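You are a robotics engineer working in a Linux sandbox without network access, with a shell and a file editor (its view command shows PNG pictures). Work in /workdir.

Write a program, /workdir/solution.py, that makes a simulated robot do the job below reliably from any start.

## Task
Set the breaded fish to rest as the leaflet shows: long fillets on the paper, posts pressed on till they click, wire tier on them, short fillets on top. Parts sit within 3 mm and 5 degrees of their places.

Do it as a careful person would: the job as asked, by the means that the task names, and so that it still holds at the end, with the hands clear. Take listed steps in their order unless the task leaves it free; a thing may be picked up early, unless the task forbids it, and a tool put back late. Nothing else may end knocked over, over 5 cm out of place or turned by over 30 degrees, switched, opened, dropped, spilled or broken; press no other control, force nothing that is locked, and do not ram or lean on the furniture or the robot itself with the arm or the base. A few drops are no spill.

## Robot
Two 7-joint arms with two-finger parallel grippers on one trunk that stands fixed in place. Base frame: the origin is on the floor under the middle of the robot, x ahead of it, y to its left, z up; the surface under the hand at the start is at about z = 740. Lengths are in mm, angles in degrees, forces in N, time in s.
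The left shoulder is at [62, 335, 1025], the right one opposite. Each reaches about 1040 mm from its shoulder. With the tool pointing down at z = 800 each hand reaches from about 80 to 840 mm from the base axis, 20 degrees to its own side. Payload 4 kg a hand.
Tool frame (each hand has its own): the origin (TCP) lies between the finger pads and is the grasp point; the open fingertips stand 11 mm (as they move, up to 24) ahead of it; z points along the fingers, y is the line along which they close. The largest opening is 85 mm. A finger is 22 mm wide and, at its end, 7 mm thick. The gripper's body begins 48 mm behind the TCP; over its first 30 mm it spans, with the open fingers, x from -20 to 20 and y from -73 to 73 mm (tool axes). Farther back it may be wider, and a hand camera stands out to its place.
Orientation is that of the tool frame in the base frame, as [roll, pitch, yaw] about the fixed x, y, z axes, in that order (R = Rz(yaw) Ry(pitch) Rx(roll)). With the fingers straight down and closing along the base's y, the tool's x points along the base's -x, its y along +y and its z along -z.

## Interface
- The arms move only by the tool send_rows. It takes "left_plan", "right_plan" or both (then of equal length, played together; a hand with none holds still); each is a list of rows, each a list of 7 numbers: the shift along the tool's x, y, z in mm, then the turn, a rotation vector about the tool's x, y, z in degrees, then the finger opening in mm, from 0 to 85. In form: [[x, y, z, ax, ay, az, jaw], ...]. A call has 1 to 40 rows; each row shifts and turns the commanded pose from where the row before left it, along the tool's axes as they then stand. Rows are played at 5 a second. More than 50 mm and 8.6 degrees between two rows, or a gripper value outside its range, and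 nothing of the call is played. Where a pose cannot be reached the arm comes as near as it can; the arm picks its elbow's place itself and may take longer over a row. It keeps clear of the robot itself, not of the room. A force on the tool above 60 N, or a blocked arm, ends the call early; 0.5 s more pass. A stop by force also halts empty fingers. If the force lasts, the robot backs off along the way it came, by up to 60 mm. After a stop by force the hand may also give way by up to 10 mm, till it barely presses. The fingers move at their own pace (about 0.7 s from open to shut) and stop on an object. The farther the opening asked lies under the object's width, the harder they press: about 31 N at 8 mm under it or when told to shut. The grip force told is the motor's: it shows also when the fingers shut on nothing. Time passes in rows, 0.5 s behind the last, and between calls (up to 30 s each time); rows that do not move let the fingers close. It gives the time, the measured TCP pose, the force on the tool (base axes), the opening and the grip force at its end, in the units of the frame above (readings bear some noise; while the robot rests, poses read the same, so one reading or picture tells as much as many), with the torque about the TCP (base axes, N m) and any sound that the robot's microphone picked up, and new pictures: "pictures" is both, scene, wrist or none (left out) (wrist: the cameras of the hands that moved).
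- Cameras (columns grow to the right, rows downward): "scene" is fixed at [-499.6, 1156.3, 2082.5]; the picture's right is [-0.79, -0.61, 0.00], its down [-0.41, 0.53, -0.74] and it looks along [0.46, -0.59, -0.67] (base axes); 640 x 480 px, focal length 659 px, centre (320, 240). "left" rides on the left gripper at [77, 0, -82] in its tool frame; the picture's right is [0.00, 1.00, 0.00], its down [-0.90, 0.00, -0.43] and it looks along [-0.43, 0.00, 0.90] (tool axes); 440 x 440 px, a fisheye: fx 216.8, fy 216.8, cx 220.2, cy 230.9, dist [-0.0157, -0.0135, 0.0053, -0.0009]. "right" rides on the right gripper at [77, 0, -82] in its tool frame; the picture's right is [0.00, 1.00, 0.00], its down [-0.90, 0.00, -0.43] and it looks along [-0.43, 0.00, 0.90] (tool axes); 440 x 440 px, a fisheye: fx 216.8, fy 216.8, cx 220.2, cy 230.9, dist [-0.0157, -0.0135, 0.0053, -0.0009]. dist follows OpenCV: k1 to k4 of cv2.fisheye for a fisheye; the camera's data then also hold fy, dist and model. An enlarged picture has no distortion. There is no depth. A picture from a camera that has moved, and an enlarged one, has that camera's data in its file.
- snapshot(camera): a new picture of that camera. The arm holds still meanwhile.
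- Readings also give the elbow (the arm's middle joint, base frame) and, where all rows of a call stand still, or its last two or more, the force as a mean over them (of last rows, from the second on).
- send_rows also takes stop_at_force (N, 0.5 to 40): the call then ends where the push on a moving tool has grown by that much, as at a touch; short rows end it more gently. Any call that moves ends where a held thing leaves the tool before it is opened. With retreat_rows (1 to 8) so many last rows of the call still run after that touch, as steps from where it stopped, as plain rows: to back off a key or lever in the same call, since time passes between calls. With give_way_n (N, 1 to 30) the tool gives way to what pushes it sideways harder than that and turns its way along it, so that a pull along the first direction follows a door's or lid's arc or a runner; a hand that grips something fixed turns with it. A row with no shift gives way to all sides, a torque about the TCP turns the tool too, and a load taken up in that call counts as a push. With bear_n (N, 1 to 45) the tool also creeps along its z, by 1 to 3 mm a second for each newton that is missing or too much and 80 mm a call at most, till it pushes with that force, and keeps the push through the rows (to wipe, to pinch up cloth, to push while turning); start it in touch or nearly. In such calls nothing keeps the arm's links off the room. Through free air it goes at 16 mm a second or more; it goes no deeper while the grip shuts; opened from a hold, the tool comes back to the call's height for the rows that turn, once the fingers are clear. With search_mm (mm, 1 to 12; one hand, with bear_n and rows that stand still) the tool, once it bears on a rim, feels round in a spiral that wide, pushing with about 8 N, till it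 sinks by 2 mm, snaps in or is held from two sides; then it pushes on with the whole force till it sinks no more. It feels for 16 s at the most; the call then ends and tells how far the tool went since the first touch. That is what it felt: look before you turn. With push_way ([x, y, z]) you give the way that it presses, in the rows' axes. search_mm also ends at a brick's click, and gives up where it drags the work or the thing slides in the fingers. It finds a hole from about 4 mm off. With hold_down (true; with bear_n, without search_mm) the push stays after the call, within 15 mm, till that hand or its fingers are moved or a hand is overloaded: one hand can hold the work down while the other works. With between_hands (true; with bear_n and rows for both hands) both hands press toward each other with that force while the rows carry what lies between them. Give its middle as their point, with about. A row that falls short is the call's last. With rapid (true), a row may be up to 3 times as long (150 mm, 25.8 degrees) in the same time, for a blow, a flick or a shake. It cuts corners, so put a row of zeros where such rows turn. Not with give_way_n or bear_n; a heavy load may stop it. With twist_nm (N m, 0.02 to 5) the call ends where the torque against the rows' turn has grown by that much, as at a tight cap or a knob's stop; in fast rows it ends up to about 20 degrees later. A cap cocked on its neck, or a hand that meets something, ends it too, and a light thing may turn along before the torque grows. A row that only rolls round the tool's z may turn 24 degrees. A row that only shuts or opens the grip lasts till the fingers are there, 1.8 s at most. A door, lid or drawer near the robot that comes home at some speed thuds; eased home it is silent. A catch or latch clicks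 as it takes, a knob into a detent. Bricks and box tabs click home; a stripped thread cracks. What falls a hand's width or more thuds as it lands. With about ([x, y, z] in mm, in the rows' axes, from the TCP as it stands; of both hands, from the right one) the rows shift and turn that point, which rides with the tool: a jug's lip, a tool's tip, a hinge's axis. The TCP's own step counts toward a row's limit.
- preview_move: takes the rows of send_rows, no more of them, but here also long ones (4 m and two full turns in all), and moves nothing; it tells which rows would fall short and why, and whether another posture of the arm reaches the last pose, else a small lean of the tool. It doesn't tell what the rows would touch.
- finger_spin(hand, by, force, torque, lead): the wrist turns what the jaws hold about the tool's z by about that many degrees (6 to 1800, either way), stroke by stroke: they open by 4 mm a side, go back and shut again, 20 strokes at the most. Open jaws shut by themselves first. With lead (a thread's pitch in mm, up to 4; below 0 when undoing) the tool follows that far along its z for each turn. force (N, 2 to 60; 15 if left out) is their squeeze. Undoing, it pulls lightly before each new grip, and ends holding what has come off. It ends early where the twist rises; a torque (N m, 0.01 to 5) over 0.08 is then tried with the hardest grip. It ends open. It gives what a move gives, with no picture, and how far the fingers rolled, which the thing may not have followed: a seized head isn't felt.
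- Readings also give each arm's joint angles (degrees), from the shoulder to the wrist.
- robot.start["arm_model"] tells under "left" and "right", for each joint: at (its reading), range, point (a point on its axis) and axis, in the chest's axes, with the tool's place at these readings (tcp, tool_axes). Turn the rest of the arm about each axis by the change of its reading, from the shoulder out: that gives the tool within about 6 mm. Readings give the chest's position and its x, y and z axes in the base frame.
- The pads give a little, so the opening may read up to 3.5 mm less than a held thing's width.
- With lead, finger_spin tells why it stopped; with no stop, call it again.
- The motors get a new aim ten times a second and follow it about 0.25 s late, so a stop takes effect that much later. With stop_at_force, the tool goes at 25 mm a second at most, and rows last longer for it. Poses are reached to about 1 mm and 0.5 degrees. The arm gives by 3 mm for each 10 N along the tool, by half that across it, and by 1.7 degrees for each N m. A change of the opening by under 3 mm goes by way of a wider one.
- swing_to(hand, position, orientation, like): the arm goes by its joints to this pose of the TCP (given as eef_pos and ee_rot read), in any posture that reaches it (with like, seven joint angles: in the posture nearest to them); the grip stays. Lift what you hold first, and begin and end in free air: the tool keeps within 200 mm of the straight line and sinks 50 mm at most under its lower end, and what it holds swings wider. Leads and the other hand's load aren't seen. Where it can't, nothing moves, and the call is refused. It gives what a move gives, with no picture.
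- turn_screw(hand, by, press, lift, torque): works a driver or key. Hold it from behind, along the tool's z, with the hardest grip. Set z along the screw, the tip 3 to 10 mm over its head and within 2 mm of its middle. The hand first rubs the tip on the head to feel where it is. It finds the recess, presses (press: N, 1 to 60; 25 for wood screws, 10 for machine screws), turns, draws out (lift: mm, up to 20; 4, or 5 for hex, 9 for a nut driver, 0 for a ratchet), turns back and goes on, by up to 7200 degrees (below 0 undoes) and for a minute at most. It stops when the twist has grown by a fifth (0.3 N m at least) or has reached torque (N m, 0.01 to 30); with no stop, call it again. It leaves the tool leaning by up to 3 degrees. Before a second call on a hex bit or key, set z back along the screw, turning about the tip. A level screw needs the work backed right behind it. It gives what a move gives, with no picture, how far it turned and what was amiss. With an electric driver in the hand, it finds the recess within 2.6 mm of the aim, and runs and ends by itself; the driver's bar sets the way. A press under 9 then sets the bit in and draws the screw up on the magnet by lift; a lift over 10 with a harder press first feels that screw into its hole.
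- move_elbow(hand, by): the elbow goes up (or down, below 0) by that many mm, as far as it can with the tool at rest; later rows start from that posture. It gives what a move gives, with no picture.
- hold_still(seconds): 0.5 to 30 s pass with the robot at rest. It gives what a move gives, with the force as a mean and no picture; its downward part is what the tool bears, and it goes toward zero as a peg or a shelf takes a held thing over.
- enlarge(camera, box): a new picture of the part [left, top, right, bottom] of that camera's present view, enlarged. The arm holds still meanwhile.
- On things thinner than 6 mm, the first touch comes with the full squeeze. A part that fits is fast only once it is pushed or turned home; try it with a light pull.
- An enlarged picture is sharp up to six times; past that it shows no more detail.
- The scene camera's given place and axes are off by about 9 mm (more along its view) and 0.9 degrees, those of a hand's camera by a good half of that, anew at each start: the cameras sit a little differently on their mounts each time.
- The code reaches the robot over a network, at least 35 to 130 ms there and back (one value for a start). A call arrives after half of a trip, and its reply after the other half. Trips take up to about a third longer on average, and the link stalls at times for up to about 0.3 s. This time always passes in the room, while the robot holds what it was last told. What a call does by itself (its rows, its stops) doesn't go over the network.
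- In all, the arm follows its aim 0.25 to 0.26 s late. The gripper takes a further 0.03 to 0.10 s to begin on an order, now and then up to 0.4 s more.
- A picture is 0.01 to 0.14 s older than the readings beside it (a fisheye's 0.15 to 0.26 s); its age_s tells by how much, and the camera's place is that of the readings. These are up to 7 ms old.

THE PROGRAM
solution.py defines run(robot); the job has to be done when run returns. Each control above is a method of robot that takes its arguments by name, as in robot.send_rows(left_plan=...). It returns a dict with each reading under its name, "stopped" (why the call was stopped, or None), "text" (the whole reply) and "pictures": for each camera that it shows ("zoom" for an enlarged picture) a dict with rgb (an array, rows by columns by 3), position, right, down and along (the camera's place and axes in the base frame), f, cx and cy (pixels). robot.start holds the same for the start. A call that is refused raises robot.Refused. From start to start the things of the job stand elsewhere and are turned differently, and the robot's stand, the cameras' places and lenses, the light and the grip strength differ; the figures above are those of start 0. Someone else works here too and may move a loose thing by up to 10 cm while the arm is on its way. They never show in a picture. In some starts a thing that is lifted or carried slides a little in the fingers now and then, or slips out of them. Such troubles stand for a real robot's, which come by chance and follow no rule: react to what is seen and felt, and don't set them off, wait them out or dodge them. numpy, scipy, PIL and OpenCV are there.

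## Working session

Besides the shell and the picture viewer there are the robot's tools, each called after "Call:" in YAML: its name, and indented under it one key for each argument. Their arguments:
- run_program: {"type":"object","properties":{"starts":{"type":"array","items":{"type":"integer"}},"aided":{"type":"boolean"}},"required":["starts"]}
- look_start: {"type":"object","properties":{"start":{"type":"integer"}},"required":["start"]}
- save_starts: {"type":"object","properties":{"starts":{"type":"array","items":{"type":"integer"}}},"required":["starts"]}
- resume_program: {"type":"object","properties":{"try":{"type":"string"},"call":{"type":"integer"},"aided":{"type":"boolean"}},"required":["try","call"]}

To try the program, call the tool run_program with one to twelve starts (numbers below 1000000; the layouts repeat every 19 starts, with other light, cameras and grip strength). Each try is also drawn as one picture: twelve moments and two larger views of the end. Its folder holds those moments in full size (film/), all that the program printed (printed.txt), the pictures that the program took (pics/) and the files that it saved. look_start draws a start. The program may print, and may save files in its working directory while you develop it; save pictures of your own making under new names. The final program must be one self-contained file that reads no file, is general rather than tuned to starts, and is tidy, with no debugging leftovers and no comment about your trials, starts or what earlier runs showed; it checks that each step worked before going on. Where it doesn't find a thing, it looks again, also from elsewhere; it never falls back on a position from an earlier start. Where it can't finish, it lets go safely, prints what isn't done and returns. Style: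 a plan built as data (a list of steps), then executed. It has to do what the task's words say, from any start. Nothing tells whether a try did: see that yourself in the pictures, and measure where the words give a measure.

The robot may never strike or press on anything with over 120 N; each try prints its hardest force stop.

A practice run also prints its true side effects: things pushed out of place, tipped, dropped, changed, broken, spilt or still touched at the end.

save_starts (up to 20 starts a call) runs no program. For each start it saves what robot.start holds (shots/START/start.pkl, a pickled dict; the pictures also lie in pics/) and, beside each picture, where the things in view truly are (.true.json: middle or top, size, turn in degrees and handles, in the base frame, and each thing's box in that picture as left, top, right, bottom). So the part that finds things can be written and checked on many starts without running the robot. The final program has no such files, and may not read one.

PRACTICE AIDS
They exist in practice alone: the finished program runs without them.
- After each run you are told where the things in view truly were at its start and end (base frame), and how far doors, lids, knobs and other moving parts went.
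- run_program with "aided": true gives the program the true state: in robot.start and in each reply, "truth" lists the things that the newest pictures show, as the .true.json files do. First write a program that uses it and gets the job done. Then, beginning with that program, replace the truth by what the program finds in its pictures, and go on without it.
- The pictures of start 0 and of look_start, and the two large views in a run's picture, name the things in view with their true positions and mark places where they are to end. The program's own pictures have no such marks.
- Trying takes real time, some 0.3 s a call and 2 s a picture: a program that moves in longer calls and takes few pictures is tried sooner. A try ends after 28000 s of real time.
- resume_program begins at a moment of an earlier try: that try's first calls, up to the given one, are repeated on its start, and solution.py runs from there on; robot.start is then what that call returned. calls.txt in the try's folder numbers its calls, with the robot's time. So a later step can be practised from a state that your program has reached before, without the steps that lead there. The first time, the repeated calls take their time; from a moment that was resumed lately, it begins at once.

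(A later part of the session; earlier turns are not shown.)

Call:
run_program:
  starts: [347,348,349,350,351,352,353,354,355,356,357,358]

```text
start 347: the program ran to its end; ended at 1026 s after 591 calls; force stops 0; side effects: none; picture: runs/042_start347/film.png
truly, at the start (base frame, mm): lined resting pan middle [428.0, 110.0, 750.0], turned -86.0 degrees; upper wire tier middle [444.0, 482.0, 769.0], turned -1.0 degrees; long breaded fillet middle [526.0, -148.0, 762.0], turned -87.0 degrees; long breaded fillet middle [518.0, -216.0, 762.0], turned 88.0 degrees; long breaded fillet middle [526.0, -284.0, 762.0], turned -92.0 degrees; long breaded fillet middle [518.0, -352.0, 762.0], turned 93.0 degrees; short breaded fillet middle [379.0, -148.0, 762.0], turned -87.0 degrees; short breaded fillet middle [356.0, -375.0, 762.0], turned -72.0 degrees; short breaded fillet middle [379.0, -284.0, 762.0], turned -92.0 degrees; short breaded fillet middle [508.0, -445.0, 750.0], turned -144.0 degrees; rack post middle [275.0, 103.0, 776.0], turned 50.0 degrees; rack post middle [655.0, 426.0, 776.0], turned -26.0 degrees; rack post middle [647.0, 358.0, 776.0], turned 93.0 degrees; rack post middle [502.0, 358.0, 784.0], turned -49.0 degrees; black dredging tray middle [460.0, -250.0, 756.0], turned -90.0 degrees
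truly, at the end (base frame, mm): lined resting pan middle [428.0, 110.0, 750.0], turned -86.0 degrees; upper wire tier middle [427.0, 111.0, 824.0], turned 95.0 degrees; long breaded fillet middle [425.0, 140.0, 757.0], turned -86.0 degrees; long breaded fillet middle [435.0, 20.0, 757.0], turned -86.0 degrees; long breaded fillet middle [431.0, 81.0, 757.0], turned -86.0 degrees; long breaded fillet middle [420.0, 200.0, 757.0], turned -86.0 degrees; short breaded fillet middle [421.0, 200.0, 819.0], turned -85.0 degrees; short breaded fillet middle [436.0, 21.0, 819.0], turned -85.0 degrees; short breaded fillet middle [431.0, 80.0, 819.0], turned -86.0 degrees; short breaded fillet middle [425.0, 141.0, 819.0], turned -86.0 degrees; rack post middle [334.0, 243.0, 783.0], turned 55.0 degrees; rack post middle [356.0, -36.0, 783.0], turned -81.0 degrees; rack post middle [522.0, -23.0, 783.0], turned 53.0 degrees; rack post middle [500.0, 256.0, 783.0], turned -59.0 degrees; white drying board middle [443.0, 447.0, 750.0], turned -91.0 degrees; black dredging tray middle [460.0, -250.0, 756.0], turned -90.0 degrees
lay short fillet 4 on the tier: the fingers did not find the fillet
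The fish is set to rest.

start 348: the program ran to its end; ended at 816 s after 459 calls; force stops 0; side effects: none; picture: runs/042_start348/film.png
truly, at the start (base frame, mm): lined resting pan middle [515.0, 155.0, 750.0], turned -90.0 degrees; upper wire tier middle [544.0, 595.0, 769.0], turned -110.0 degrees; long breaded fillet middle [626.0, -107.0, 762.0], turned -143.0 degrees; long breaded fillet middle [408.0, -379.0, 750.0], turned 83.0 degrees; long breaded fillet middle [576.0, -234.0, 762.0], turned -92.0 degrees; long breaded fillet middle [568.0, -302.0, 762.0], turned 93.0 degrees; short breaded fillet middle [429.0, -98.0, 762.0], turned -87.0 degrees; short breaded fillet middle [421.0, -166.0, 762.0], turned 88.0 degrees; short breaded fillet middle [429.0, -234.0, 762.0], turned -92.0 degrees; short breaded fillet middle [421.0, -302.0, 762.0], turned 93.0 degrees; rack post middle [689.0, 254.0, 776.0], turned 54.0 degrees; rack post middle [366.0, 205.0, 776.0], turned 46.0 degrees; rack post middle [702.0, 176.0, 776.0], turned 128.0 degrees; rack post middle [365.0, 388.0, 784.0], turned 97.0 degrees; black dredging tray middle [510.0, -200.0, 756.0], turned -90.0 degrees
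truly, at the end (base frame, mm): lined resting pan middle [515.0, 155.0, 750.0], turned -90.0 degrees; upper wire tier middle [515.0, 156.0, 824.0], turned -90.0 degrees; long breaded fillet middle [515.0, 244.0, 757.0], turned -89.0 degrees; long breaded fillet middle [516.0, 65.0, 757.0], turned -90.0 degrees; long breaded fillet middle [514.0, 124.0, 757.0], turned -90.0 degrees; long breaded fillet middle [516.0, 186.0, 757.0], turned -90.0 degrees; short breaded fillet middle [514.0, 245.0, 819.0], turned -89.0 degrees; short breaded fillet middle [515.0, 66.0, 819.0], turned -90.0 degrees; short breaded fillet middle [514.0, 125.0, 819.0], turned -90.0 degrees; short breaded fillet middle [515.0, 186.0, 819.0], turned -90.0 degrees; rack post middle [598.0, 295.0, 783.0], turned 55.0 degrees; rack post middle [432.0, 295.0, 783.0], turned 61.0 degrees; rack post middle [598.0, 15.0, 783.0], turned 113.0 degrees; rack post middle [432.0, 15.0, 783.0], turned 52.0 degrees; white drying board middle [517.0, 492.0, 750.0], turned -92.0 degrees; black dredging tray middle [510.0, -200.0, 756.0], turned -90.0 degrees
The fish is set to rest.

start 349: the program ran to its end; ended at 938 s after 492 calls; force stops 0; side effects: none; picture: runs/042_start349/film.png
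truly, at the start (base frame, mm): lined resting pan middle [599.0, 60.0, 750.0], turned -86.0 degrees; upper wire tier middle [557.0, 489.0, 769.0], turned -104.0 degrees; long breaded fillet middle [655.0, -249.0, 762.0], turned 66.0 degrees; long breaded fillet middle [487.0, -295.0, 762.0], turned -128.0 degrees; long breaded fillet middle [641.0, -495.0, 750.0], turned 99.0 degrees; long breaded fillet middle [652.0, -390.0, 762.0], turned 121.0 degrees; short breaded fillet middle [479.0, -198.0, 762.0], turned -87.0 degrees; short breaded fillet middle [402.0, -64.0, 750.0], turned -10.0 degrees; short breaded fillet middle [420.0, -474.0, 750.0], turned -83.0 degrees; short breaded fillet middle [471.0, -402.0, 762.0], turned 93.0 degrees; rack post middle [405.0, 150.0, 776.0], turned 57.0 degrees; rack post middle [403.0, 334.0, 784.0], turned -83.0 degrees; rack post middle [748.0, 221.0, 776.0], turned 173.0 degrees; rack post middle [745.0, 285.0, 776.0], turned -74.0 degrees; black dredging tray middle [560.0, -300.0, 756.0], turned -90.0 degrees
truly, at the end (base frame, mm): lined resting pan middle [598.0, 60.0, 750.0], turned -86.0 degrees; upper wire tier middle [598.0, 61.0, 824.0], turned -86.0 degrees; long breaded fillet middle [595.0, 90.0, 757.0], turned -86.0 degrees; long breaded fillet middle [600.0, 30.0, 757.0], turned -86.0 degrees; long breaded fillet middle [604.0, -30.0, 757.0], turned -86.0 degrees; long breaded fillet middle [592.0, 149.0, 757.0], turned -86.0 degrees; short breaded fillet middle [600.0, 30.0, 819.0], turned -86.0 degrees; short breaded fillet middle [592.0, 150.0, 819.0], turned -86.0 degrees; short breaded fillet middle [604.0, -29.0, 819.0], turned -87.0 degrees; short breaded fillet middle [595.0, 91.0, 819.0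], turned -86.0 degrees; rack post middle [506.0, 195.0, 783.0], turned 45.0 degrees; rack post middle [524.0, -85.0, 783.0], turned -124.0 degrees; rack post middle [671.0, 205.0, 783.0], turned 177.0 degrees; rack post middle [690.0, -74.0, 783.0], turned -70.0 degrees; white drying board middle [534.0, 405.0, 750.0], turned -93.0 degrees; black dredging tray middle [560.0, -300.0, 756.0], turned -90.0 degrees
The fish is set to rest.

start 350: the program ran to its end; ended at 916 s after 488 calls; force stops 0; side effects: none; picture: runs/042_start350/film.png
truly, at the start (base frame, mm): lined resting pan middle [642.0, 151.0, 750.0], turned -88.0 degrees; upper wire tier middle [562.0, 615.0, 769.0], turned -178.0 degrees; long breaded fillet middle [676.0, -98.0, 762.0], turned -87.0 degrees; long breaded fillet middle [648.0, -175.0, 762.0], turned 87.0 degrees; long breaded fillet middle [641.0, -290.0, 762.0], turned -86.0 degrees; long breaded fillet middle [682.0, -396.0, 750.0], turned 116.0 degrees; short breaded fillet middle [419.0, -60.0, 750.0], turned 3.0 degrees; short breaded fillet middle [437.0, 127.0, 750.0], turned -171.0 degrees; short breaded fillet middle [512.0, -181.0, 762.0], turned -118.0 degrees; short breaded fillet middle [531.0, -396.0, 750.0], turned -145.0 degrees; rack post middle [426.0, 279.0, 776.0], turned 159.0 degrees; rack post middle [459.0, 216.0, 776.0], turned -101.0 degrees; rack post middle [725.0, 387.0, 784.0], turned -62.0 degrees; rack post middle [436.0, 322.0, 776.0], turned -170.0 degrees; black dredging tray middle [610.0, -200.0, 756.0], turned -90.0 degrees; white drying board middle [605.0, 490.0, 750.0], turned -90.0 degrees
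truly, at the end (base frame, mm): lined resting pan middle [643.0, 151.0, 750.0], turned -88.0 degrees; upper wire tier middle [643.0, 150.0, 824.0], turned 92.0 degrees; long breaded fillet middle [640.0, 242.0, 757.0], turned -87.0 degrees; long breaded fillet middle [642.0, 181.0, 757.0], turned -88.0 degrees; long breaded fillet middle [644.0, 120.0, 757.0], turned -88.0 degrees; long breaded fillet middle [646.0, 61.0, 757.0], turned -88.0 degrees; short breaded fillet middle [646.0, 60.0, 819.0], turned -88.0 degrees; short breaded fillet middle [640.0, 240.0, 819.0], turned -87.0 degrees; short breaded fillet middle [641.0, 180.0, 819.0], turned -88.0 degrees; short breaded fillet middle [643.0, 121.0, 819.0], turned -88.0 degrees; rack post middle [730.0, 14.0, 783.0], turned 116.0 degrees; rack post middle [555.0, 288.0, 783.0], turned -84.0 degrees; rack post middle [721.0, 293.0, 783.0], turned -74.0 degrees; rack post middle [564.0, 8.0, 783.0], turned 154.0 degrees; white drying board middle [605.0, 490.0, 750.0], turned -90.0 degrees; black dredging tray middle [610.0, -200.0, 756.0], turned -90.0 degrees
lay short fillet 2 on the tier: the left arm was stopped: stopped in row 8 (left hand): the held thing left the tool; the commanded pose is now the measured one
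The fish is set to rest.

start 351: the program ran to its end; ended at 1015 s after 541 calls; force stops 0; side effects: none; picture: runs/042_start351/film.png
truly, at the start (base frame, mm): lined resting pan middle [591.0, 115.0, 750.0], turned -89.0 degrees; upper wire tier middle [513.0, 558.0, 769.0], turned -177.0 degrees; long breaded fillet middle [626.0, -148.0, 762.0], turned -87.0 degrees; long breaded fillet middle [618.0, -216.0, 762.0], turned 88.0 degrees; long breaded fillet middle [489.0, -449.0, 750.0], turned 86.0 degrees; long breaded fillet middle [618.0, -318.0, 762.0], turned -109.0 degrees; short breaded fillet middle [410.0, -45.0, 750.0], turned -159.0 degrees; short breaded fillet middle [433.0, -171.0, 762.0], turned -137.0 degrees; short breaded fillet middle [479.0, -284.0, 762.0], turned -92.0 degrees; short breaded fillet middle [471.0, -352.0, 762.0], turned 93.0 degrees; rack post middle [360.0, 303.0, 776.0], turned 154.0 degrees; rack post middle [742.0, 355.0, 776.0], turned -171.0 degrees; rack post middle [424.0, 159.0, 776.0], turned 110.0 degrees; rack post middle [482.0, 316.0, 784.0], turned 145.0 degrees; black dredging tray middle [560.0, -250.0, 756.0], turned -90.0 degrees; white drying board middle [555.0, 440.0, 750.0], turned -90.0 degrees
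truly, at the end (base frame, mm): lined resting pan middle [591.0, 115.0, 750.0], turned -89.0 degrees; upper wire tier middle [592.0, 116.0, 824.0], turned -89.0 degrees; long breaded fillet middle [591.0, 145.0, 757.0], turned -89.0 degrees; long breaded fillet middle [592.0, 85.0, 757.0], turned -89.0 degrees; long breaded fillet middle [593.0, 26.0, 757.0], turned -89.0 degrees; long breaded fillet middle [591.0, 205.0, 757.0], turned -89.0 degrees; short breaded fillet middle [590.0, 206.0, 819.0], turned -89.0 degrees; short breaded fillet middle [590.0, 147.0, 819.0], turned -89.0 degrees; short breaded fillet middle [593.0, 86.0, 819.0], turned -89.0 degrees; short breaded fillet middle [594.0, 25.0, 819.0], turned -89.0 degrees; rack post middle [511.0, -26.0, 783.0], turned 121.0 degrees; rack post middle [672.0, 257.0, 783.0], turned 175.0 degrees; rack post middle [677.0, -23.0, 783.0], turned 82.0 degrees; rack post middle [506.0, 254.0, 783.0], turned 131.0 degrees; white drying board middle [555.0, 440.0, 750.0], turned -90.0 degrees; black dredging tray middle [560.0, -250.0, 756.0], turned -90.0 degrees
lay short fillet 2 on the tier: the left arm was stopped: stopped in row 7 (left hand): the held thing left the tool; the commanded pose is now the measured one
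The fish is set to rest.

start 352: the program ran to its end; ended at 947 s after 515 calls; force stops 0; side effects: none; picture: runs/042_start352/film.png
truly, at the start (base frame, mm): lined resting pan middle [635.0, -1.0, 750.0], turned -94.0 degrees; upper wire tier middle [759.0, 378.0, 769.0], turned 172.0 degrees; long breaded fillet middle [676.0, -248.0, 762.0], turned -87.0 degrees; long breaded fillet middle [668.0, -316.0, 762.0], turned 88.0 degrees; long breaded fillet middle [676.0, -384.0, 762.0], turned -92.0 degrees; long breaded fillet middle [668.0, -452.0, 762.0], turned 93.0 degrees; short breaded fillet middle [462.0, -149.0, 750.0], turned 172.0 degrees; short breaded fillet middle [495.0, -301.0, 762.0], turned -50.0 degrees; short breaded fillet middle [529.0, -384.0, 762.0], turned -92.0 degrees; short breaded fillet middle [565.0, -548.0, 750.0], turned -79.0 degrees; rack post middle [545.0, 313.0, 784.0], turned -142.0 degrees; rack post middle [446.0, 142.0, 776.0], turned 9.0 degrees; rack post middle [809.0, 9.0, 776.0], turned 45.0 degrees; rack post middle [662.0, 214.0, 784.0], turned 161.0 degrees; black dredging tray middle [610.0, -350.0, 756.0], turned -90.0 degrees; white drying board middle [630.0, 343.0, 750.0], turned -88.0 degrees
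truly, at the end (base frame, mm): lined resting pan middle [635.0, -1.0, 750.0], turned -94.0 degrees; upper wire tier middle [635.0, 0.0, 824.0], turned 86.0 degrees; long breaded fillet middle [637.0, 30.0, 757.0], turned -93.0 degrees; long breaded fillet middle [630.0, -90.0, 757.0], turned -94.0 degrees; long breaded fillet middle [633.0, -30.0, 757.0], turned -93.0 degrees; long breaded fillet middle [641.0, 89.0, 757.0], turned -93.0 degrees; short breaded fillet middle [630.0, -90.0, 819.0], turned -94.0 degrees; short breaded fillet middle [637.0, 30.0, 819.0], turned -93.0 degrees; short breaded fillet middle [634.0, -30.0, 819.0], turned -93.0 degrees; short breaded fillet middle [641.0, 89.0, 819.0], turned -93.0 degrees; rack post middle [544.0, -135.0, 783.0], turned 170.0 degrees; rack post middle [561.0, 144.0, 783.0], turned 6.0 degrees; rack post middle [710.0, -146.0, 783.0], turned 67.0 degrees; rack post middle [727.0, 134.0, 783.0], turned 161.0 degrees; black dredging tray middle [610.0, -350.0, 756.0], turned -90.0 degrees; white drying board middle [630.0, 343.0, 750.0], turned -88.0 degrees
lay long fillet 3 on the paper: the right arm was stopped: stopped in row 8 (right hand): the held thing left the tool; the commanded pose is now the measured one
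The fish is set to rest.

start 353: the program ran to its end; ended at 943 s after 506 calls; force stops 0; side effects: none; picture: runs/042_start353/film.png
truly, at the start (base frame, mm): lined resting pan middle [565.0, 5.0, 750.0], turned -90.0 degrees; upper wire tier middle [538.0, 418.0, 769.0], turned -177.0 degrees; long breaded fillet middle [626.0, -248.0, 762.0], turned -87.0 degrees; long breaded fillet middle [618.0, -316.0, 762.0], turned 88.0 degrees; long breaded fillet middle [626.0, -384.0, 762.0], turned -92.0 degrees; long breaded fillet middle [625.0, -467.0, 762.0], turned 92.0 degrees; short breaded fillet middle [452.0, -258.0, 762.0], turned 67.0 degrees; short breaded fillet middle [394.0, -128.0, 750.0], turned 36.0 degrees; short breaded fillet middle [443.0, -547.0, 750.0], turned 127.0 degrees; short breaded fillet middle [471.0, -452.0, 762.0], turned 93.0 degrees; rack post middle [401.0, 153.0, 776.0], turned 15.0 degrees; rack post middle [427.0, -22.0, 776.0], turned 79.0 degrees; rack post middle [741.0, 173.0, 776.0], turned 168.0 degrees; rack post middle [476.0, 292.0, 784.0], turned -152.0 degrees; black dredging tray middle [560.0, -350.0, 756.0], turned -90.0 degrees
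truly, at the end (base frame, mm): lined resting pan middle [565.0, 5.0, 750.0], turned -90.0 degrees; upper wire tier middle [564.0, 6.0, 824.0], turned -90.0 degrees; long breaded fillet middle [564.0, 96.0, 757.0], turned -90.0 degrees; long breaded fillet middle [566.0, -25.0, 757.0], turned -90.0 degrees; long breaded fillet middle [564.0, 37.0, 757.0], turned -89.0 degrees; long breaded fillet middle [566.0, -85.0, 757.0], turned -90.0 degrees; short breaded fillet middle [564.0, 96.0, 819.0], turned -90.0 degrees; short breaded fillet middle [565.0, -84.0, 819.0], turned -90.0 degrees; short breaded fillet middle [564.0, -24.0, 819.0], turned -90.0 degrees; short breaded fillet middle [565.0, 36.0, 819.0], turned -90.0 degrees; rack post middle [482.0, 145.0, 783.0], turned 15.0 degrees; rack post middle [648.0, -135.0, 783.0], turned 65.0 degrees; rack post middle [648.0, 145.0, 783.0], turned 168.0 degrees; rack post middle [482.0, -135.0, 783.0], turned 163.0 degrees; black dredging tray middle [560.0, -350.0, 756.0], turned -90.0 degrees; white drying board middle [586.0, 353.0, 750.0], turned -88.0 degrees
lay short fillet 4 on the tier: the fingers did not close on a short fillet
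The fish is set to rest.

start 354: the program ran to its end; ended at 948 s after 515 calls; force stops 0; side effects: none; picture: runs/042_start354/film.png
truly, at the start (base frame, mm): lined resting pan middle [468.0, 71.0, 750.0], turned -163.0 degrees; upper wire tier middle [463.0, 557.0, 769.0], turned 79.0 degrees; long breaded fillet middle [526.0, -148.0, 762.0], turned -87.0 degrees; long breaded fillet middle [518.0, -216.0, 762.0], turned 88.0 degrees; long breaded fillet middle [525.0, -361.0, 762.0], turned -93.0 degrees; long breaded fillet middle [501.0, -431.0, 750.0], turned -93.0 degrees; short breaded fillet middle [391.0, -122.0, 762.0], turned 96.0 degrees; short breaded fillet middle [371.0, -216.0, 762.0], turned 88.0 degrees; short breaded fillet middle [379.0, -284.0, 762.0], turned -92.0 degrees; short breaded fillet middle [349.0, -374.0, 762.0], turned -113.0 degrees; rack post middle [473.0, 319.0, 784.0], turned -144.0 degrees; rack post middle [376.0, 360.0, 784.0], turned 102.0 degrees; rack post middle [296.0, 252.0, 776.0], turned 74.0 degrees; rack post middle [652.0, 371.0, 776.0], turned -33.0 degrees; black dredging tray middle [460.0, -250.0, 756.0], turned -90.0 degrees; resting stand leaflet middle [787.0, 218.0, 873.0], turned -93.0 degrees
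truly, at the end (base frame, mm): lined resting pan middle [468.0, 71.0, 750.0], turned -163.0 degrees; upper wire tier middle [467.0, 71.0, 824.0], turned 17.0 degrees; long breaded fillet middle [554.0, 97.0, 757.0], turned -163.0 degrees; long breaded fillet middle [496.0, 80.0, 757.0], turned -164.0 degrees; long breaded fillet middle [439.0, 64.0, 757.0], turned -163.0 degrees; long breaded fillet middle [382.0, 46.0, 757.0], turned -162.0 degrees; short breaded fillet middle [381.0, 45.0, 819.0], turned -163.0 degrees; short breaded fillet middle [553.0, 97.0, 819.0], turned -163.0 degrees; short breaded fillet middle [496.0, 79.0, 819.0], turned -163.0 degrees; short breaded fillet middle [440.0, 63.0, 819.0], turned -163.0 degrees; rack post middle [626.0, 33.0, 783.0], turned -172.0 degrees; rack post middle [310.0, 110.0, 783.0], turned 60.0 degrees; rack post middle [358.0, -49.0, 783.0], turned 46.0 degrees; rack post middle [578.0, 191.0, 783.0], turned -46.0 degrees; white drying board middle [448.0, 452.0, 750.0], turned -88.0 degrees; black dredging tray middle [460.0, -250.0, 756.0], turned -90.0 degrees
The fish is set to rest.

start 355: the program ran to its end; ended at 946 s after 554 calls; force stops 0; side effects: none; picture: runs/042_start355/film.png
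truly, at the start (base frame, mm): lined resting pan middle [458.0, 140.0, 750.0], turned -180.0 degrees; upper wire tier middle [577.0, 554.0, 769.0], turned 146.0 degrees; long breaded fillet middle [576.0, -148.0, 762.0], turned -87.0 degrees; long breaded fillet middle [615.0, -36.0, 750.0], turned -100.0 degrees; long breaded fillet middle [576.0, -284.0, 762.0], turned -92.0 degrees; long breaded fillet middle [568.0, -352.0, 762.0], turned 93.0 degrees; short breaded fillet middle [429.0, -148.0, 762.0], turned -87.0 degrees; short breaded fillet middle [421.0, -216.0, 762.0], turned 88.0 degrees; short breaded fillet middle [429.0, -284.0, 762.0], turned -92.0 degrees; short breaded fillet middle [410.0, -359.0, 762.0], turned -125.0 degrees; rack post middle [535.0, 288.0, 776.0], turned -126.0 degrees; rack post middle [663.0, 225.0, 776.0], turned -175.0 degrees; rack post middle [376.0, 358.0, 784.0], turned 1.0 degrees; rack post middle [655.0, 287.0, 776.0], turned -53.0 degrees; black dredging tray middle [510.0, -250.0, 756.0], turned -90.0 degrees; white drying board middle [526.0, 459.0, 750.0], turned -89.0 degrees
truly, at the end (base frame, mm): lined resting pan middle [459.0, 140.0, 750.0], turned -180.0 degrees; upper wire tier middle [458.0, 140.0, 824.0], turned -180.0 degrees; long breaded fillet middle [428.0, 140.0, 757.0], turned -179.0 degrees; long breaded fillet middle [488.0, 141.0, 757.0], turned -180.0 degrees; long breaded fillet middle [549.0, 142.0, 757.0], turned -179.0 degrees; long breaded fillet middle [369.0, 140.0, 757.0], turned 179.0 degrees; short breaded fillet middle [549.0, 140.0, 819.0], turned -179.0 degrees; short breaded fillet middle [488.0, 140.0, 819.0], turned -179.0 degrees; short breaded fillet middle [429.0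, 139.0, 819.0], turned -180.0 degrees; short breaded fillet middle [368.0, 140.0, 819.0], turned 180.0 degrees; rack post middle [318.0, 222.0, 783.0], turned -140.0 degrees; rack post middle [599.0, 58.0, 783.0], turned 170.0 degrees; rack post middle [319.0, 56.0, 783.0], turned -42.0 degrees; rack post middle [598.0, 224.0, 783.0], turned -52.0 degrees; white drying board middle [526.0, 459.0, 750.0], turned -89.0 degrees; black dredging tray middle [510.0, -250.0, 756.0], turned -90.0 degrees
The fish is set to rest.

start 356: the program ran to its end; ended at 935 s after 502 calls; force stops 0; side effects: none; picture: runs/042_start356/film.png
truly, at the start (base frame, mm): lined resting pan middle [563.0, 126.0, 750.0], turned -180.0 degrees; upper wire tier middle [661.0, 478.0, 769.0], turned 174.0 degrees; long breaded fillet middle [661.0, -176.0, 762.0], turned 83.0 degrees; long breaded fillet middle [668.0, -266.0, 762.0], turned 88.0 degrees; long breaded fillet middle [667.0, -83.0, 750.0], turned -68.0 degrees; long breaded fillet middle [668.0, -402.0, 762.0], turned 93.0 degrees; short breaded fillet middle [529.0, -198.0, 762.0], turned -87.0 degrees; short breaded fillet middle [418.0, -387.0, 750.0], turned 4.0 degrees; short breaded fillet middle [526.0, -300.0, 762.0], turned 130.0 degrees; short breaded fillet middle [587.0, -489.0, 750.0], turned -123.0 degrees; rack post middle [651.0, 283.0, 784.0], turned -19.0 degrees; rack post middle [433.0, 267.0, 776.0], turned -143.0 degrees; rack post middle [760.0, -5.0, 776.0], turned 125.0 degrees; rack post middle [426.0, 348.0, 776.0], turned 23.0 degrees; black dredging tray middle [610.0, -300.0, 756.0], turned -90.0 degrees; white drying board middle [627.0, 399.0, 750.0], turned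 -89.0 degrees
truly, at the end (base frame, mm): lined resting pan middle [563.0, 126.0, 750.0], turned -180.0 degrees; upper wire tier middle [564.0, 125.0, 824.0], turned -180.0 degrees; long breaded fillet middle [473.0, 125.0, 757.0], turned -180.0 degrees; long breaded fillet middle [533.0, 126.0, 757.0], turned -180.0 degrees; long breaded fillet middle [653.0, 126.0, 757.0], turned 180.0 degrees; long breaded fillet middle [593.0, 126.0, 757.0], turned -179.0 degrees; short breaded fillet middle [653.0, 126.0, 819.0], turned -180.0 degrees; short breaded fillet middle [473.0, 125.0, 819.0], turned -180.0 degrees; short breaded fillet middle [594.0, 126.0, 819.0], turned -179.0 degrees; short breaded fillet middle [534.0, 125.0, 819.0], turned -180.0 degrees; rack post middle [702.0, 209.0, 783.0], turned -18.0 degrees; rack post middle [423.0, 42.0, 783.0], turned -172.0 degrees; rack post middle [703.0, 43.0, 783.0], turned 125.0 degrees; rack post middle [422.0, 208.0, 783.0], turned 8.0 degrees; black dredging tray middle [610.0, -300.0, 756.0], turned -90.0 degrees; white drying board middle [627.0, 399.0, 750.0], turned -89.0 degrees
lay short fillet 4 on the tier: the hands cannot get at a short fillet
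The fish is set to rest.

start 357: the program ran to its end; ended at 1145 s after 605 calls; force stops 0; side effects: none; picture: runs/042_start357/film.png
truly, at the start (base frame, mm): lined resting pan middle [594.0, 155.0, 750.0], turned -88.0 degrees; upper wire tier middle [621.0, 577.0, 769.0], turned 153.0 degrees; long breaded fillet middle [626.0, -98.0, 762.0], turned -87.0 degrees; long breaded fillet middle [641.0, -166.0, 762.0], turned -83.0 degrees; long breaded fillet middle [592.0, -399.0, 750.0], turned 91.0 degrees; long breaded fillet middle [638.0, -299.0, 762.0], turned -94.0 degrees; short breaded fillet middle [422.0, -104.0, 762.0], turned 5.0 degrees; short breaded fillet middle [392.0, 44.0, 750.0], turned 62.0 degrees; short breaded fillet middle [473.0, -216.0, 762.0], turned -61.0 degrees; short breaded fillet middle [449.0, -392.0, 750.0], turned 127.0 degrees; rack post middle [368.0, 416.0, 776.0], turned 121.0 degrees; rack post middle [739.0, 318.0, 776.0], turned 171.0 degrees; rack post middle [407.0, 272.0, 776.0], turned 94.0 degrees; rack post middle [380.0, 346.0, 776.0], turned -42.0 degrees; black dredging tray middle [560.0, -200.0, 756.0], turned -90.0 degrees; resting stand leaflet middle [897.0, 60.0, 873.0], turned -84.0 degrees
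truly, at the end (base frame, mm): lined resting pan middle [594.0, 155.0, 750.0], turned -88.0 degrees; upper wire tier middle [594.0, 155.0, 824.0], turned 92.0 degrees; long breaded fillet middle [590.0, 245.0, 757.0], turned -87.0 degrees; long breaded fillet middle [595.0, 125.0, 757.0], turned -87.0 degrees; long breaded fillet middle [598.0, 64.0, 757.0], turned -87.0 degrees; long breaded fillet middle [592.0, 185.0, 757.0], turned -88.0 degrees; short breaded fillet middle [598.0, 65.0, 819.0], turned -88.0 degrees; short breaded fillet middle [590.0, 245.0, 819.0], turned -87.0 degrees; short breaded fillet middle [596.0, 125.0, 819.0], turned -88.0 degrees; short breaded fillet middle [593.0, 185.0, 819.0], turned -88.0 degrees; rack post middle [517.0, 11.0, 783.0], turned 64.0 degrees; rack post middle [671.0, 298.0, 783.0], turned 173.0 degrees; rack post middle [505.0, 291.0, 783.0], turned 95.0 degrees; rack post middle [683.0, 18.0, 783.0], turned -69.0 degrees; white drying board middle [568.0, 503.0, 750.0], turned -93.0 degrees; black dredging tray middle [560.0, -200.0, 756.0], turned -90.0 degrees
lay long fillet 1 on the paper: the left arm was stopped: stopped in row 7 (left hand): the held thing left the tool; the commanded pose is now the measured one
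lay short fillet 2 on the tier: the left arm was stopped: stopped in row 6 (left hand): the held thing left the tool; the commanded pose is now the measured one
The fish is set to rest.

start 358: the program ran to its end; ended at 817 s after 461 calls; force stops 0; side effects: none; picture: runs/042_start358/film.png
truly, at the start (base frame, mm): lined resting pan middle [457.0, 100.0, 750.0], turned -179.0 degrees; upper wire tier middle [543.0, 565.0, 769.0], turned -12.0 degrees; long breaded fillet middle [534.0, -98.0, 762.0], turned -88.0 degrees; long breaded fillet middle [526.0, -166.0, 762.0], turned 87.0 degrees; long breaded fillet middle [533.0, -234.0, 762.0], turned -93.0 degrees; long breaded fillet middle [524.0, -302.0, 762.0], turned 92.0 degrees; short breaded fillet middle [399.0, -72.0, 762.0], turned -94.0 degrees; short breaded fillet middle [372.0, -141.0, 762.0], turned -87.0 degrees; short breaded fillet middle [386.0, -233.0, 762.0], turned -93.0 degrees; short breaded fillet middle [377.0, -301.0, 762.0], turned 92.0 degrees; rack post middle [520.0, 253.0, 776.0], turned -76.0 degrees; rack post middle [551.0, 298.0, 776.0], turned -104.0 degrees; rack post middle [469.0, 252.0, 776.0], turned -157.0 degrees; rack post middle [646.0, 244.0, 776.0], turned -5.0 degrees; black dredging tray middle [467.0, -200.0, 756.0], turned -91.0 degrees; resting stand leaflet middle [794.0, 114.0, 873.0], turned -86.0 degrees
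truly, at the end (base frame, mm): lined resting pan middle [457.0, 100.0, 750.0], turned -179.0 degrees; upper wire tier middle [459.0, 99.0, 824.0], turned 2.0 degrees; long breaded fillet middle [547.0, 101.0, 757.0], turned -179.0 degrees; long breaded fillet middle [428.0, 99.0, 757.0], turned -179.0 degrees; long breaded fillet middle [368.0, 99.0, 757.0], turned -179.0 degrees; long breaded fillet middle [488.0, 100.0, 757.0], turned -179.0 degrees; short breaded fillet middle [368.0, 97.0, 819.0], turned -179.0 degrees; short breaded fillet middle [488.0, 100.0, 819.0], turned -179.0 degrees; short breaded fillet middle [548.0, 102.0, 819.0], turned -179.0 degrees; short breaded fillet middle [428.0, 98.0, 819.0], turned -179.0 degrees; rack post middle [596.0, 186.0, 783.0], turned -74.0 degrees; rack post middle [316.0, 179.0, 783.0], turned -133.0 degrees; rack post middle [319.0, 13.0, 783.0], turned 159.0 degrees; rack post middle [599.0, 20.0, 783.0], turned -4.0 degrees; white drying board middle [454.0, 507.0, 750.0], turned -84.0 degrees; black dredging tray middle [467.0, -200.0, 756.0], turned -91.0 degrees
The fish is set to rest.
```

```bash
cd /workdir/dev; cat > truth042.txt <<'E'
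347:428 110 -86;427 111 95;425 140 -86;435 20 -86;431 81 -86;420 200 -86;421 200 -85;436 21 -85;431 80 -86;425 141 -86;334 243;356 -36;522 -23;500 256
348:515 155 -90;515 156 -90;515 244 -89;516 65 -90;514 124 -90;516 186 -90;514 245 -89;515 66 -90;514 125 -90;515 186 -90;598 295;432 295;598 15;432 15
349:598 60 -86;598 61 -86;595 90 -86;600 30 -86;604 -30 -86;592 149 -86;600 30 -86;592 150 -86;604 -29 -87;595 91 -86;506 195;524 -85;671 205;690 -74
350:643 151 -88;643 150 92;640 242 -87;642 181 -88;644 120 -88;646 61 -88;646 60 -88;640 240 -87;641 180 -88;643 121 -88;730 14;555 288;721 293;564 8
351:591 115 -89;592 116 -89;591 145 -89;592 85 -89;593 26 -89;591 205 -89;590 206 -89;590 147 -89;593 86 -89;594 25 -89;511 -26;672 257;677 -23;506 254
352:635 -1 -94;635 0 86;637 30 -93;630 -90 -94;633 -30 -93;641 89 -93;630 -90 -94;637 30 -93;634 -30 -93;641 89 -93;544 -135;561 144;710 -146;727 134
353:565 5 -90;564 6 -90;564 96 -90;566 -25 -90;564 37 -89;566 -85 -90;564 96 -90;565 -84 -90;564 -24 -90;565 36 -90;482 145;648 -135;648 145;482 -135
354:468 71 -163;467 71 17;554 97 -163;496 80 -164;439 64 -163;382 46 -162;381 45 -163;553 97 -163;496 79 -163;440 63 -163;626 33;310 110;358 -49;578 191
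355:459 140 -180;458 140 -180;428 140 -179;488 141 -180;549 142 -179;369 140 179;549 140 -179;488 140 -179;429 139 -180;368 140 180;318 222;599 58;319 56;598 224
356:563 126 -180;564 125 -180;473 125 -180;533 126 -180;653 126 180;593 126 -179;653 126 -180;473 125 -180;594 126 -179;534 125 -180;702 209;423 42;703 43;422 208
357:594 155 -88;594 155 92;590 245 -87;595 125 -87;598 64 -87;592 185 -88;598 65 -88;590 245 -87;596 125 -88;593 185 -88;517 11;671 298;505 291;683 18
358:457 100 -179;459 99 2;547 101 -179;428 99 -179;368 99 -179;488 100 -179;368 97 -179;488 100 -179;548 102 -179;428 98 -179;596 186;316 179;319 13;599 20
E
python3 t_truth.py truth042.txt
cd /workdir; cmp solution.py runs/042_start358/solution.py && echo "solution.py is the file that ran"
cat runs/04[12]_*/printed.txt | sed 's/^[^:]*: //; s/in row [0-9]* //' | sort | uniq -c
grep -nEi "truth|pickle|open\(|imwrite|debug|trial|\bstart [0-9]|TODO" solution.py; grep -n "print(" solution.py; sed -n 1,28p solution.py
python3 - <<'E'
import ast,re
s=open('/workdir/solution.py').read(); t=ast.parse(s); names=set()
for n in ast.walk(t):
    if isinstance(n,(ast.FunctionDef,ast.ClassDef)): names.add(n.name)
    if isinstance(n,ast.Name) and n.id.isupper(): names.add(n.id)
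    if isinstance(n,(ast.Import,ast.ImportFrom)): names|={a.asname or a.name for a in n.names}
print('unused:',[n for n in names if len(re.findall(r'\b'+re.escape(n)+r'\b',s))<2])
E
```

```text
347 long 1.1 mm 0.5 deg | short 1.3 mm 0.5 deg | tier 1.4 mm 0.5 deg | posts 0.3 mm
348 long 1.4 mm 1.0 deg | short 1.0 mm 1.0 deg | tier 1.0 mm 0.0 deg | posts 0.0 mm
349 long 1.1 mm 0.3 deg | short 1.5 mm 0.7 deg | tier 1.0 mm 0.3 deg | posts 0.8 mm
350 long 1.0 mm 1.1 deg | short 1.4 mm 1.1 deg | tier 1.0 mm 0.1 deg | posts 0.8 mm
351 long 1.6 mm 0.0 deg | short 2.1 mm 0.0 deg | tier 1.4 mm 0.0 deg | posts 0.8 mm
352 long 1.1 mm 0.5 deg | short 1.3 mm 0.5 deg | tier 1.0 mm 0.5 deg | posts 0.8 mm
353 long 2.2 mm 1.0 deg | short 1.4 mm 0.0 deg | tier 1.4 mm 0.0 deg | posts 0.0 mm
354 long 1.7 mm 1.1 deg | short 1.1 mm 0.1 deg | tier 1.0 mm 0.1 deg | posts 0.7 mm
355 long 1.4 mm 1.4 deg | short 1.2 mm 0.6 deg | tier 1.0 mm 0.4 deg | posts 0.6 mm
356 long 0.7 mm 0.8 deg | short 1.3 mm 0.8 deg | tier 1.4 mm 0.2 deg | posts 0.9 mm
357 long 1.1 mm 0.6 deg | short 0.7 mm 0.6 deg | tier 0.0 mm 0.4 deg | posts 0.7 mm
358 long 1.4 mm 0.3 deg | short 1.7 mm 0.3 deg | tier 2.2 mm 0.7 deg | posts 1.2 mm
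solution.py is the file that ran
     24 The fish is set to rest.
      1 the fingers did not close on a long fillet
      1 the fingers did not close on a short fillet
      1 the fingers did not find the fillet
      1 the hands cannot get at a short fillet
      4 the left arm was stopped: stopped (left hand): the held thing left the tool; the commanded pose is now the measured one
      2 the right arm was stopped: stopped (right hand): the held thing left the tool; the commanded pose is now the measured one
1469:            print("Not in sight: " + ", ".join(kind.name for kind in scene.missing))
1885:            print(f"{step.aim}: {trouble}")
1898:            print(f"Not done: {step.aim}, and the {len(PLAN) - number - 1} steps after it.")
1900:    print("The fish is set to rest.")
"""Set breaded fish to rest on a two-tier stand, as the leaflet shows.

Lengths are in mm, angles in degrees, forces in N. A pose is a 4x4 matrix in the
base frame. Every thing has its own frame with the origin in the middle of its foot.
"""
import itertools
from contextlib import suppress
from dataclasses import dataclass, replace
from functools import cache, cached_property

import cv2
import numpy as np
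from scipy.fft import fft2, ifft2, next_fast_len
from scipy.ndimage import gaussian_filter1d
from scipy.optimize import least_squares
from scipy.spatial import cKDTree
from scipy.spatial.transform import Rotation


class Trouble(Exception):
    """An attempt did not work; the step may be tried again."""


# ---------------------------------------------------------------- geometry

UP = np.array([0.0, 0.0, 1.0])


unused: []
```

View /workdir/runs/042_start357/film.png

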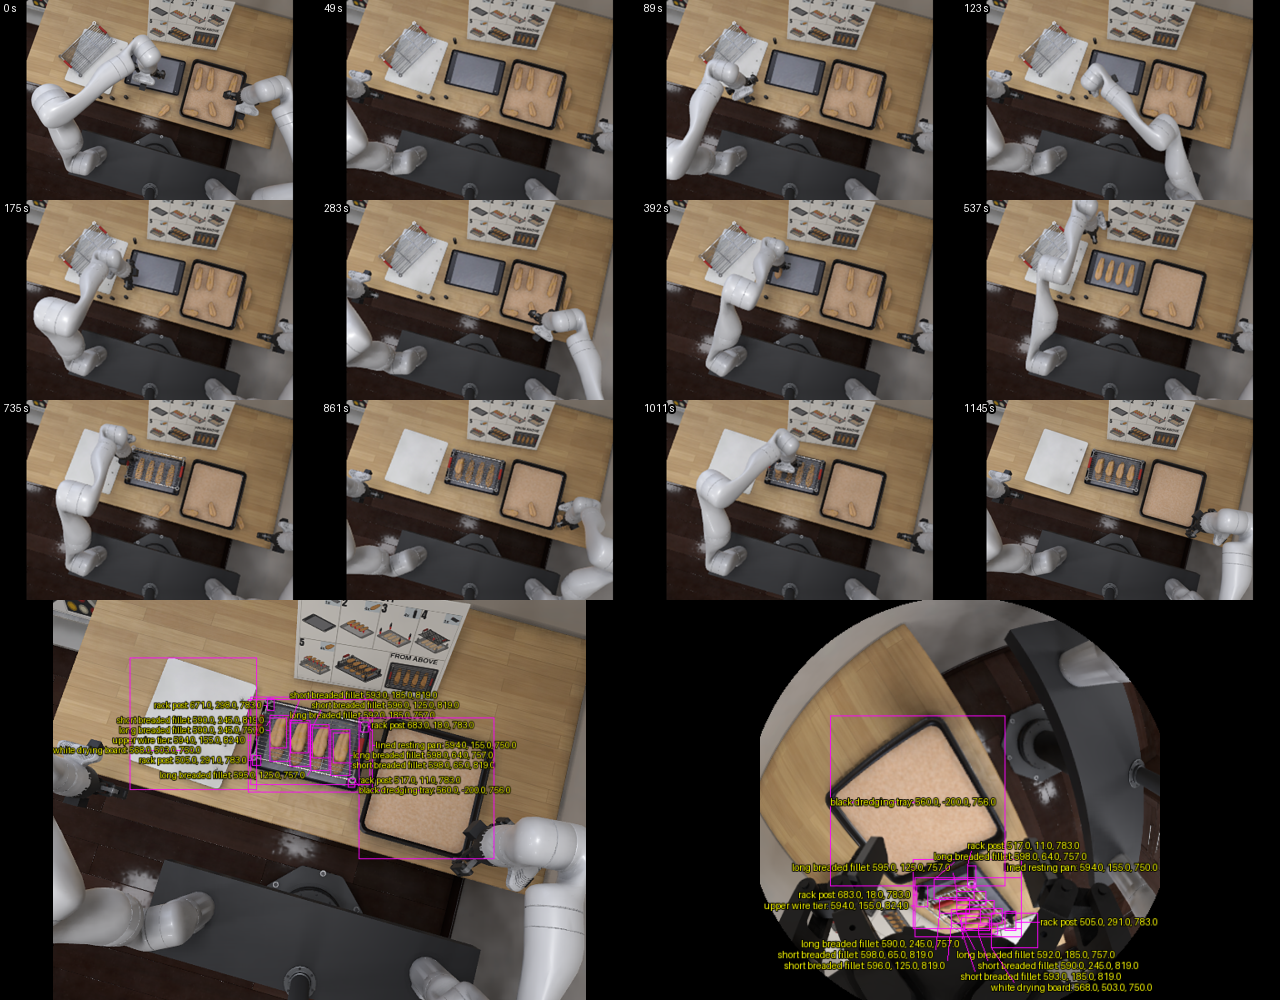

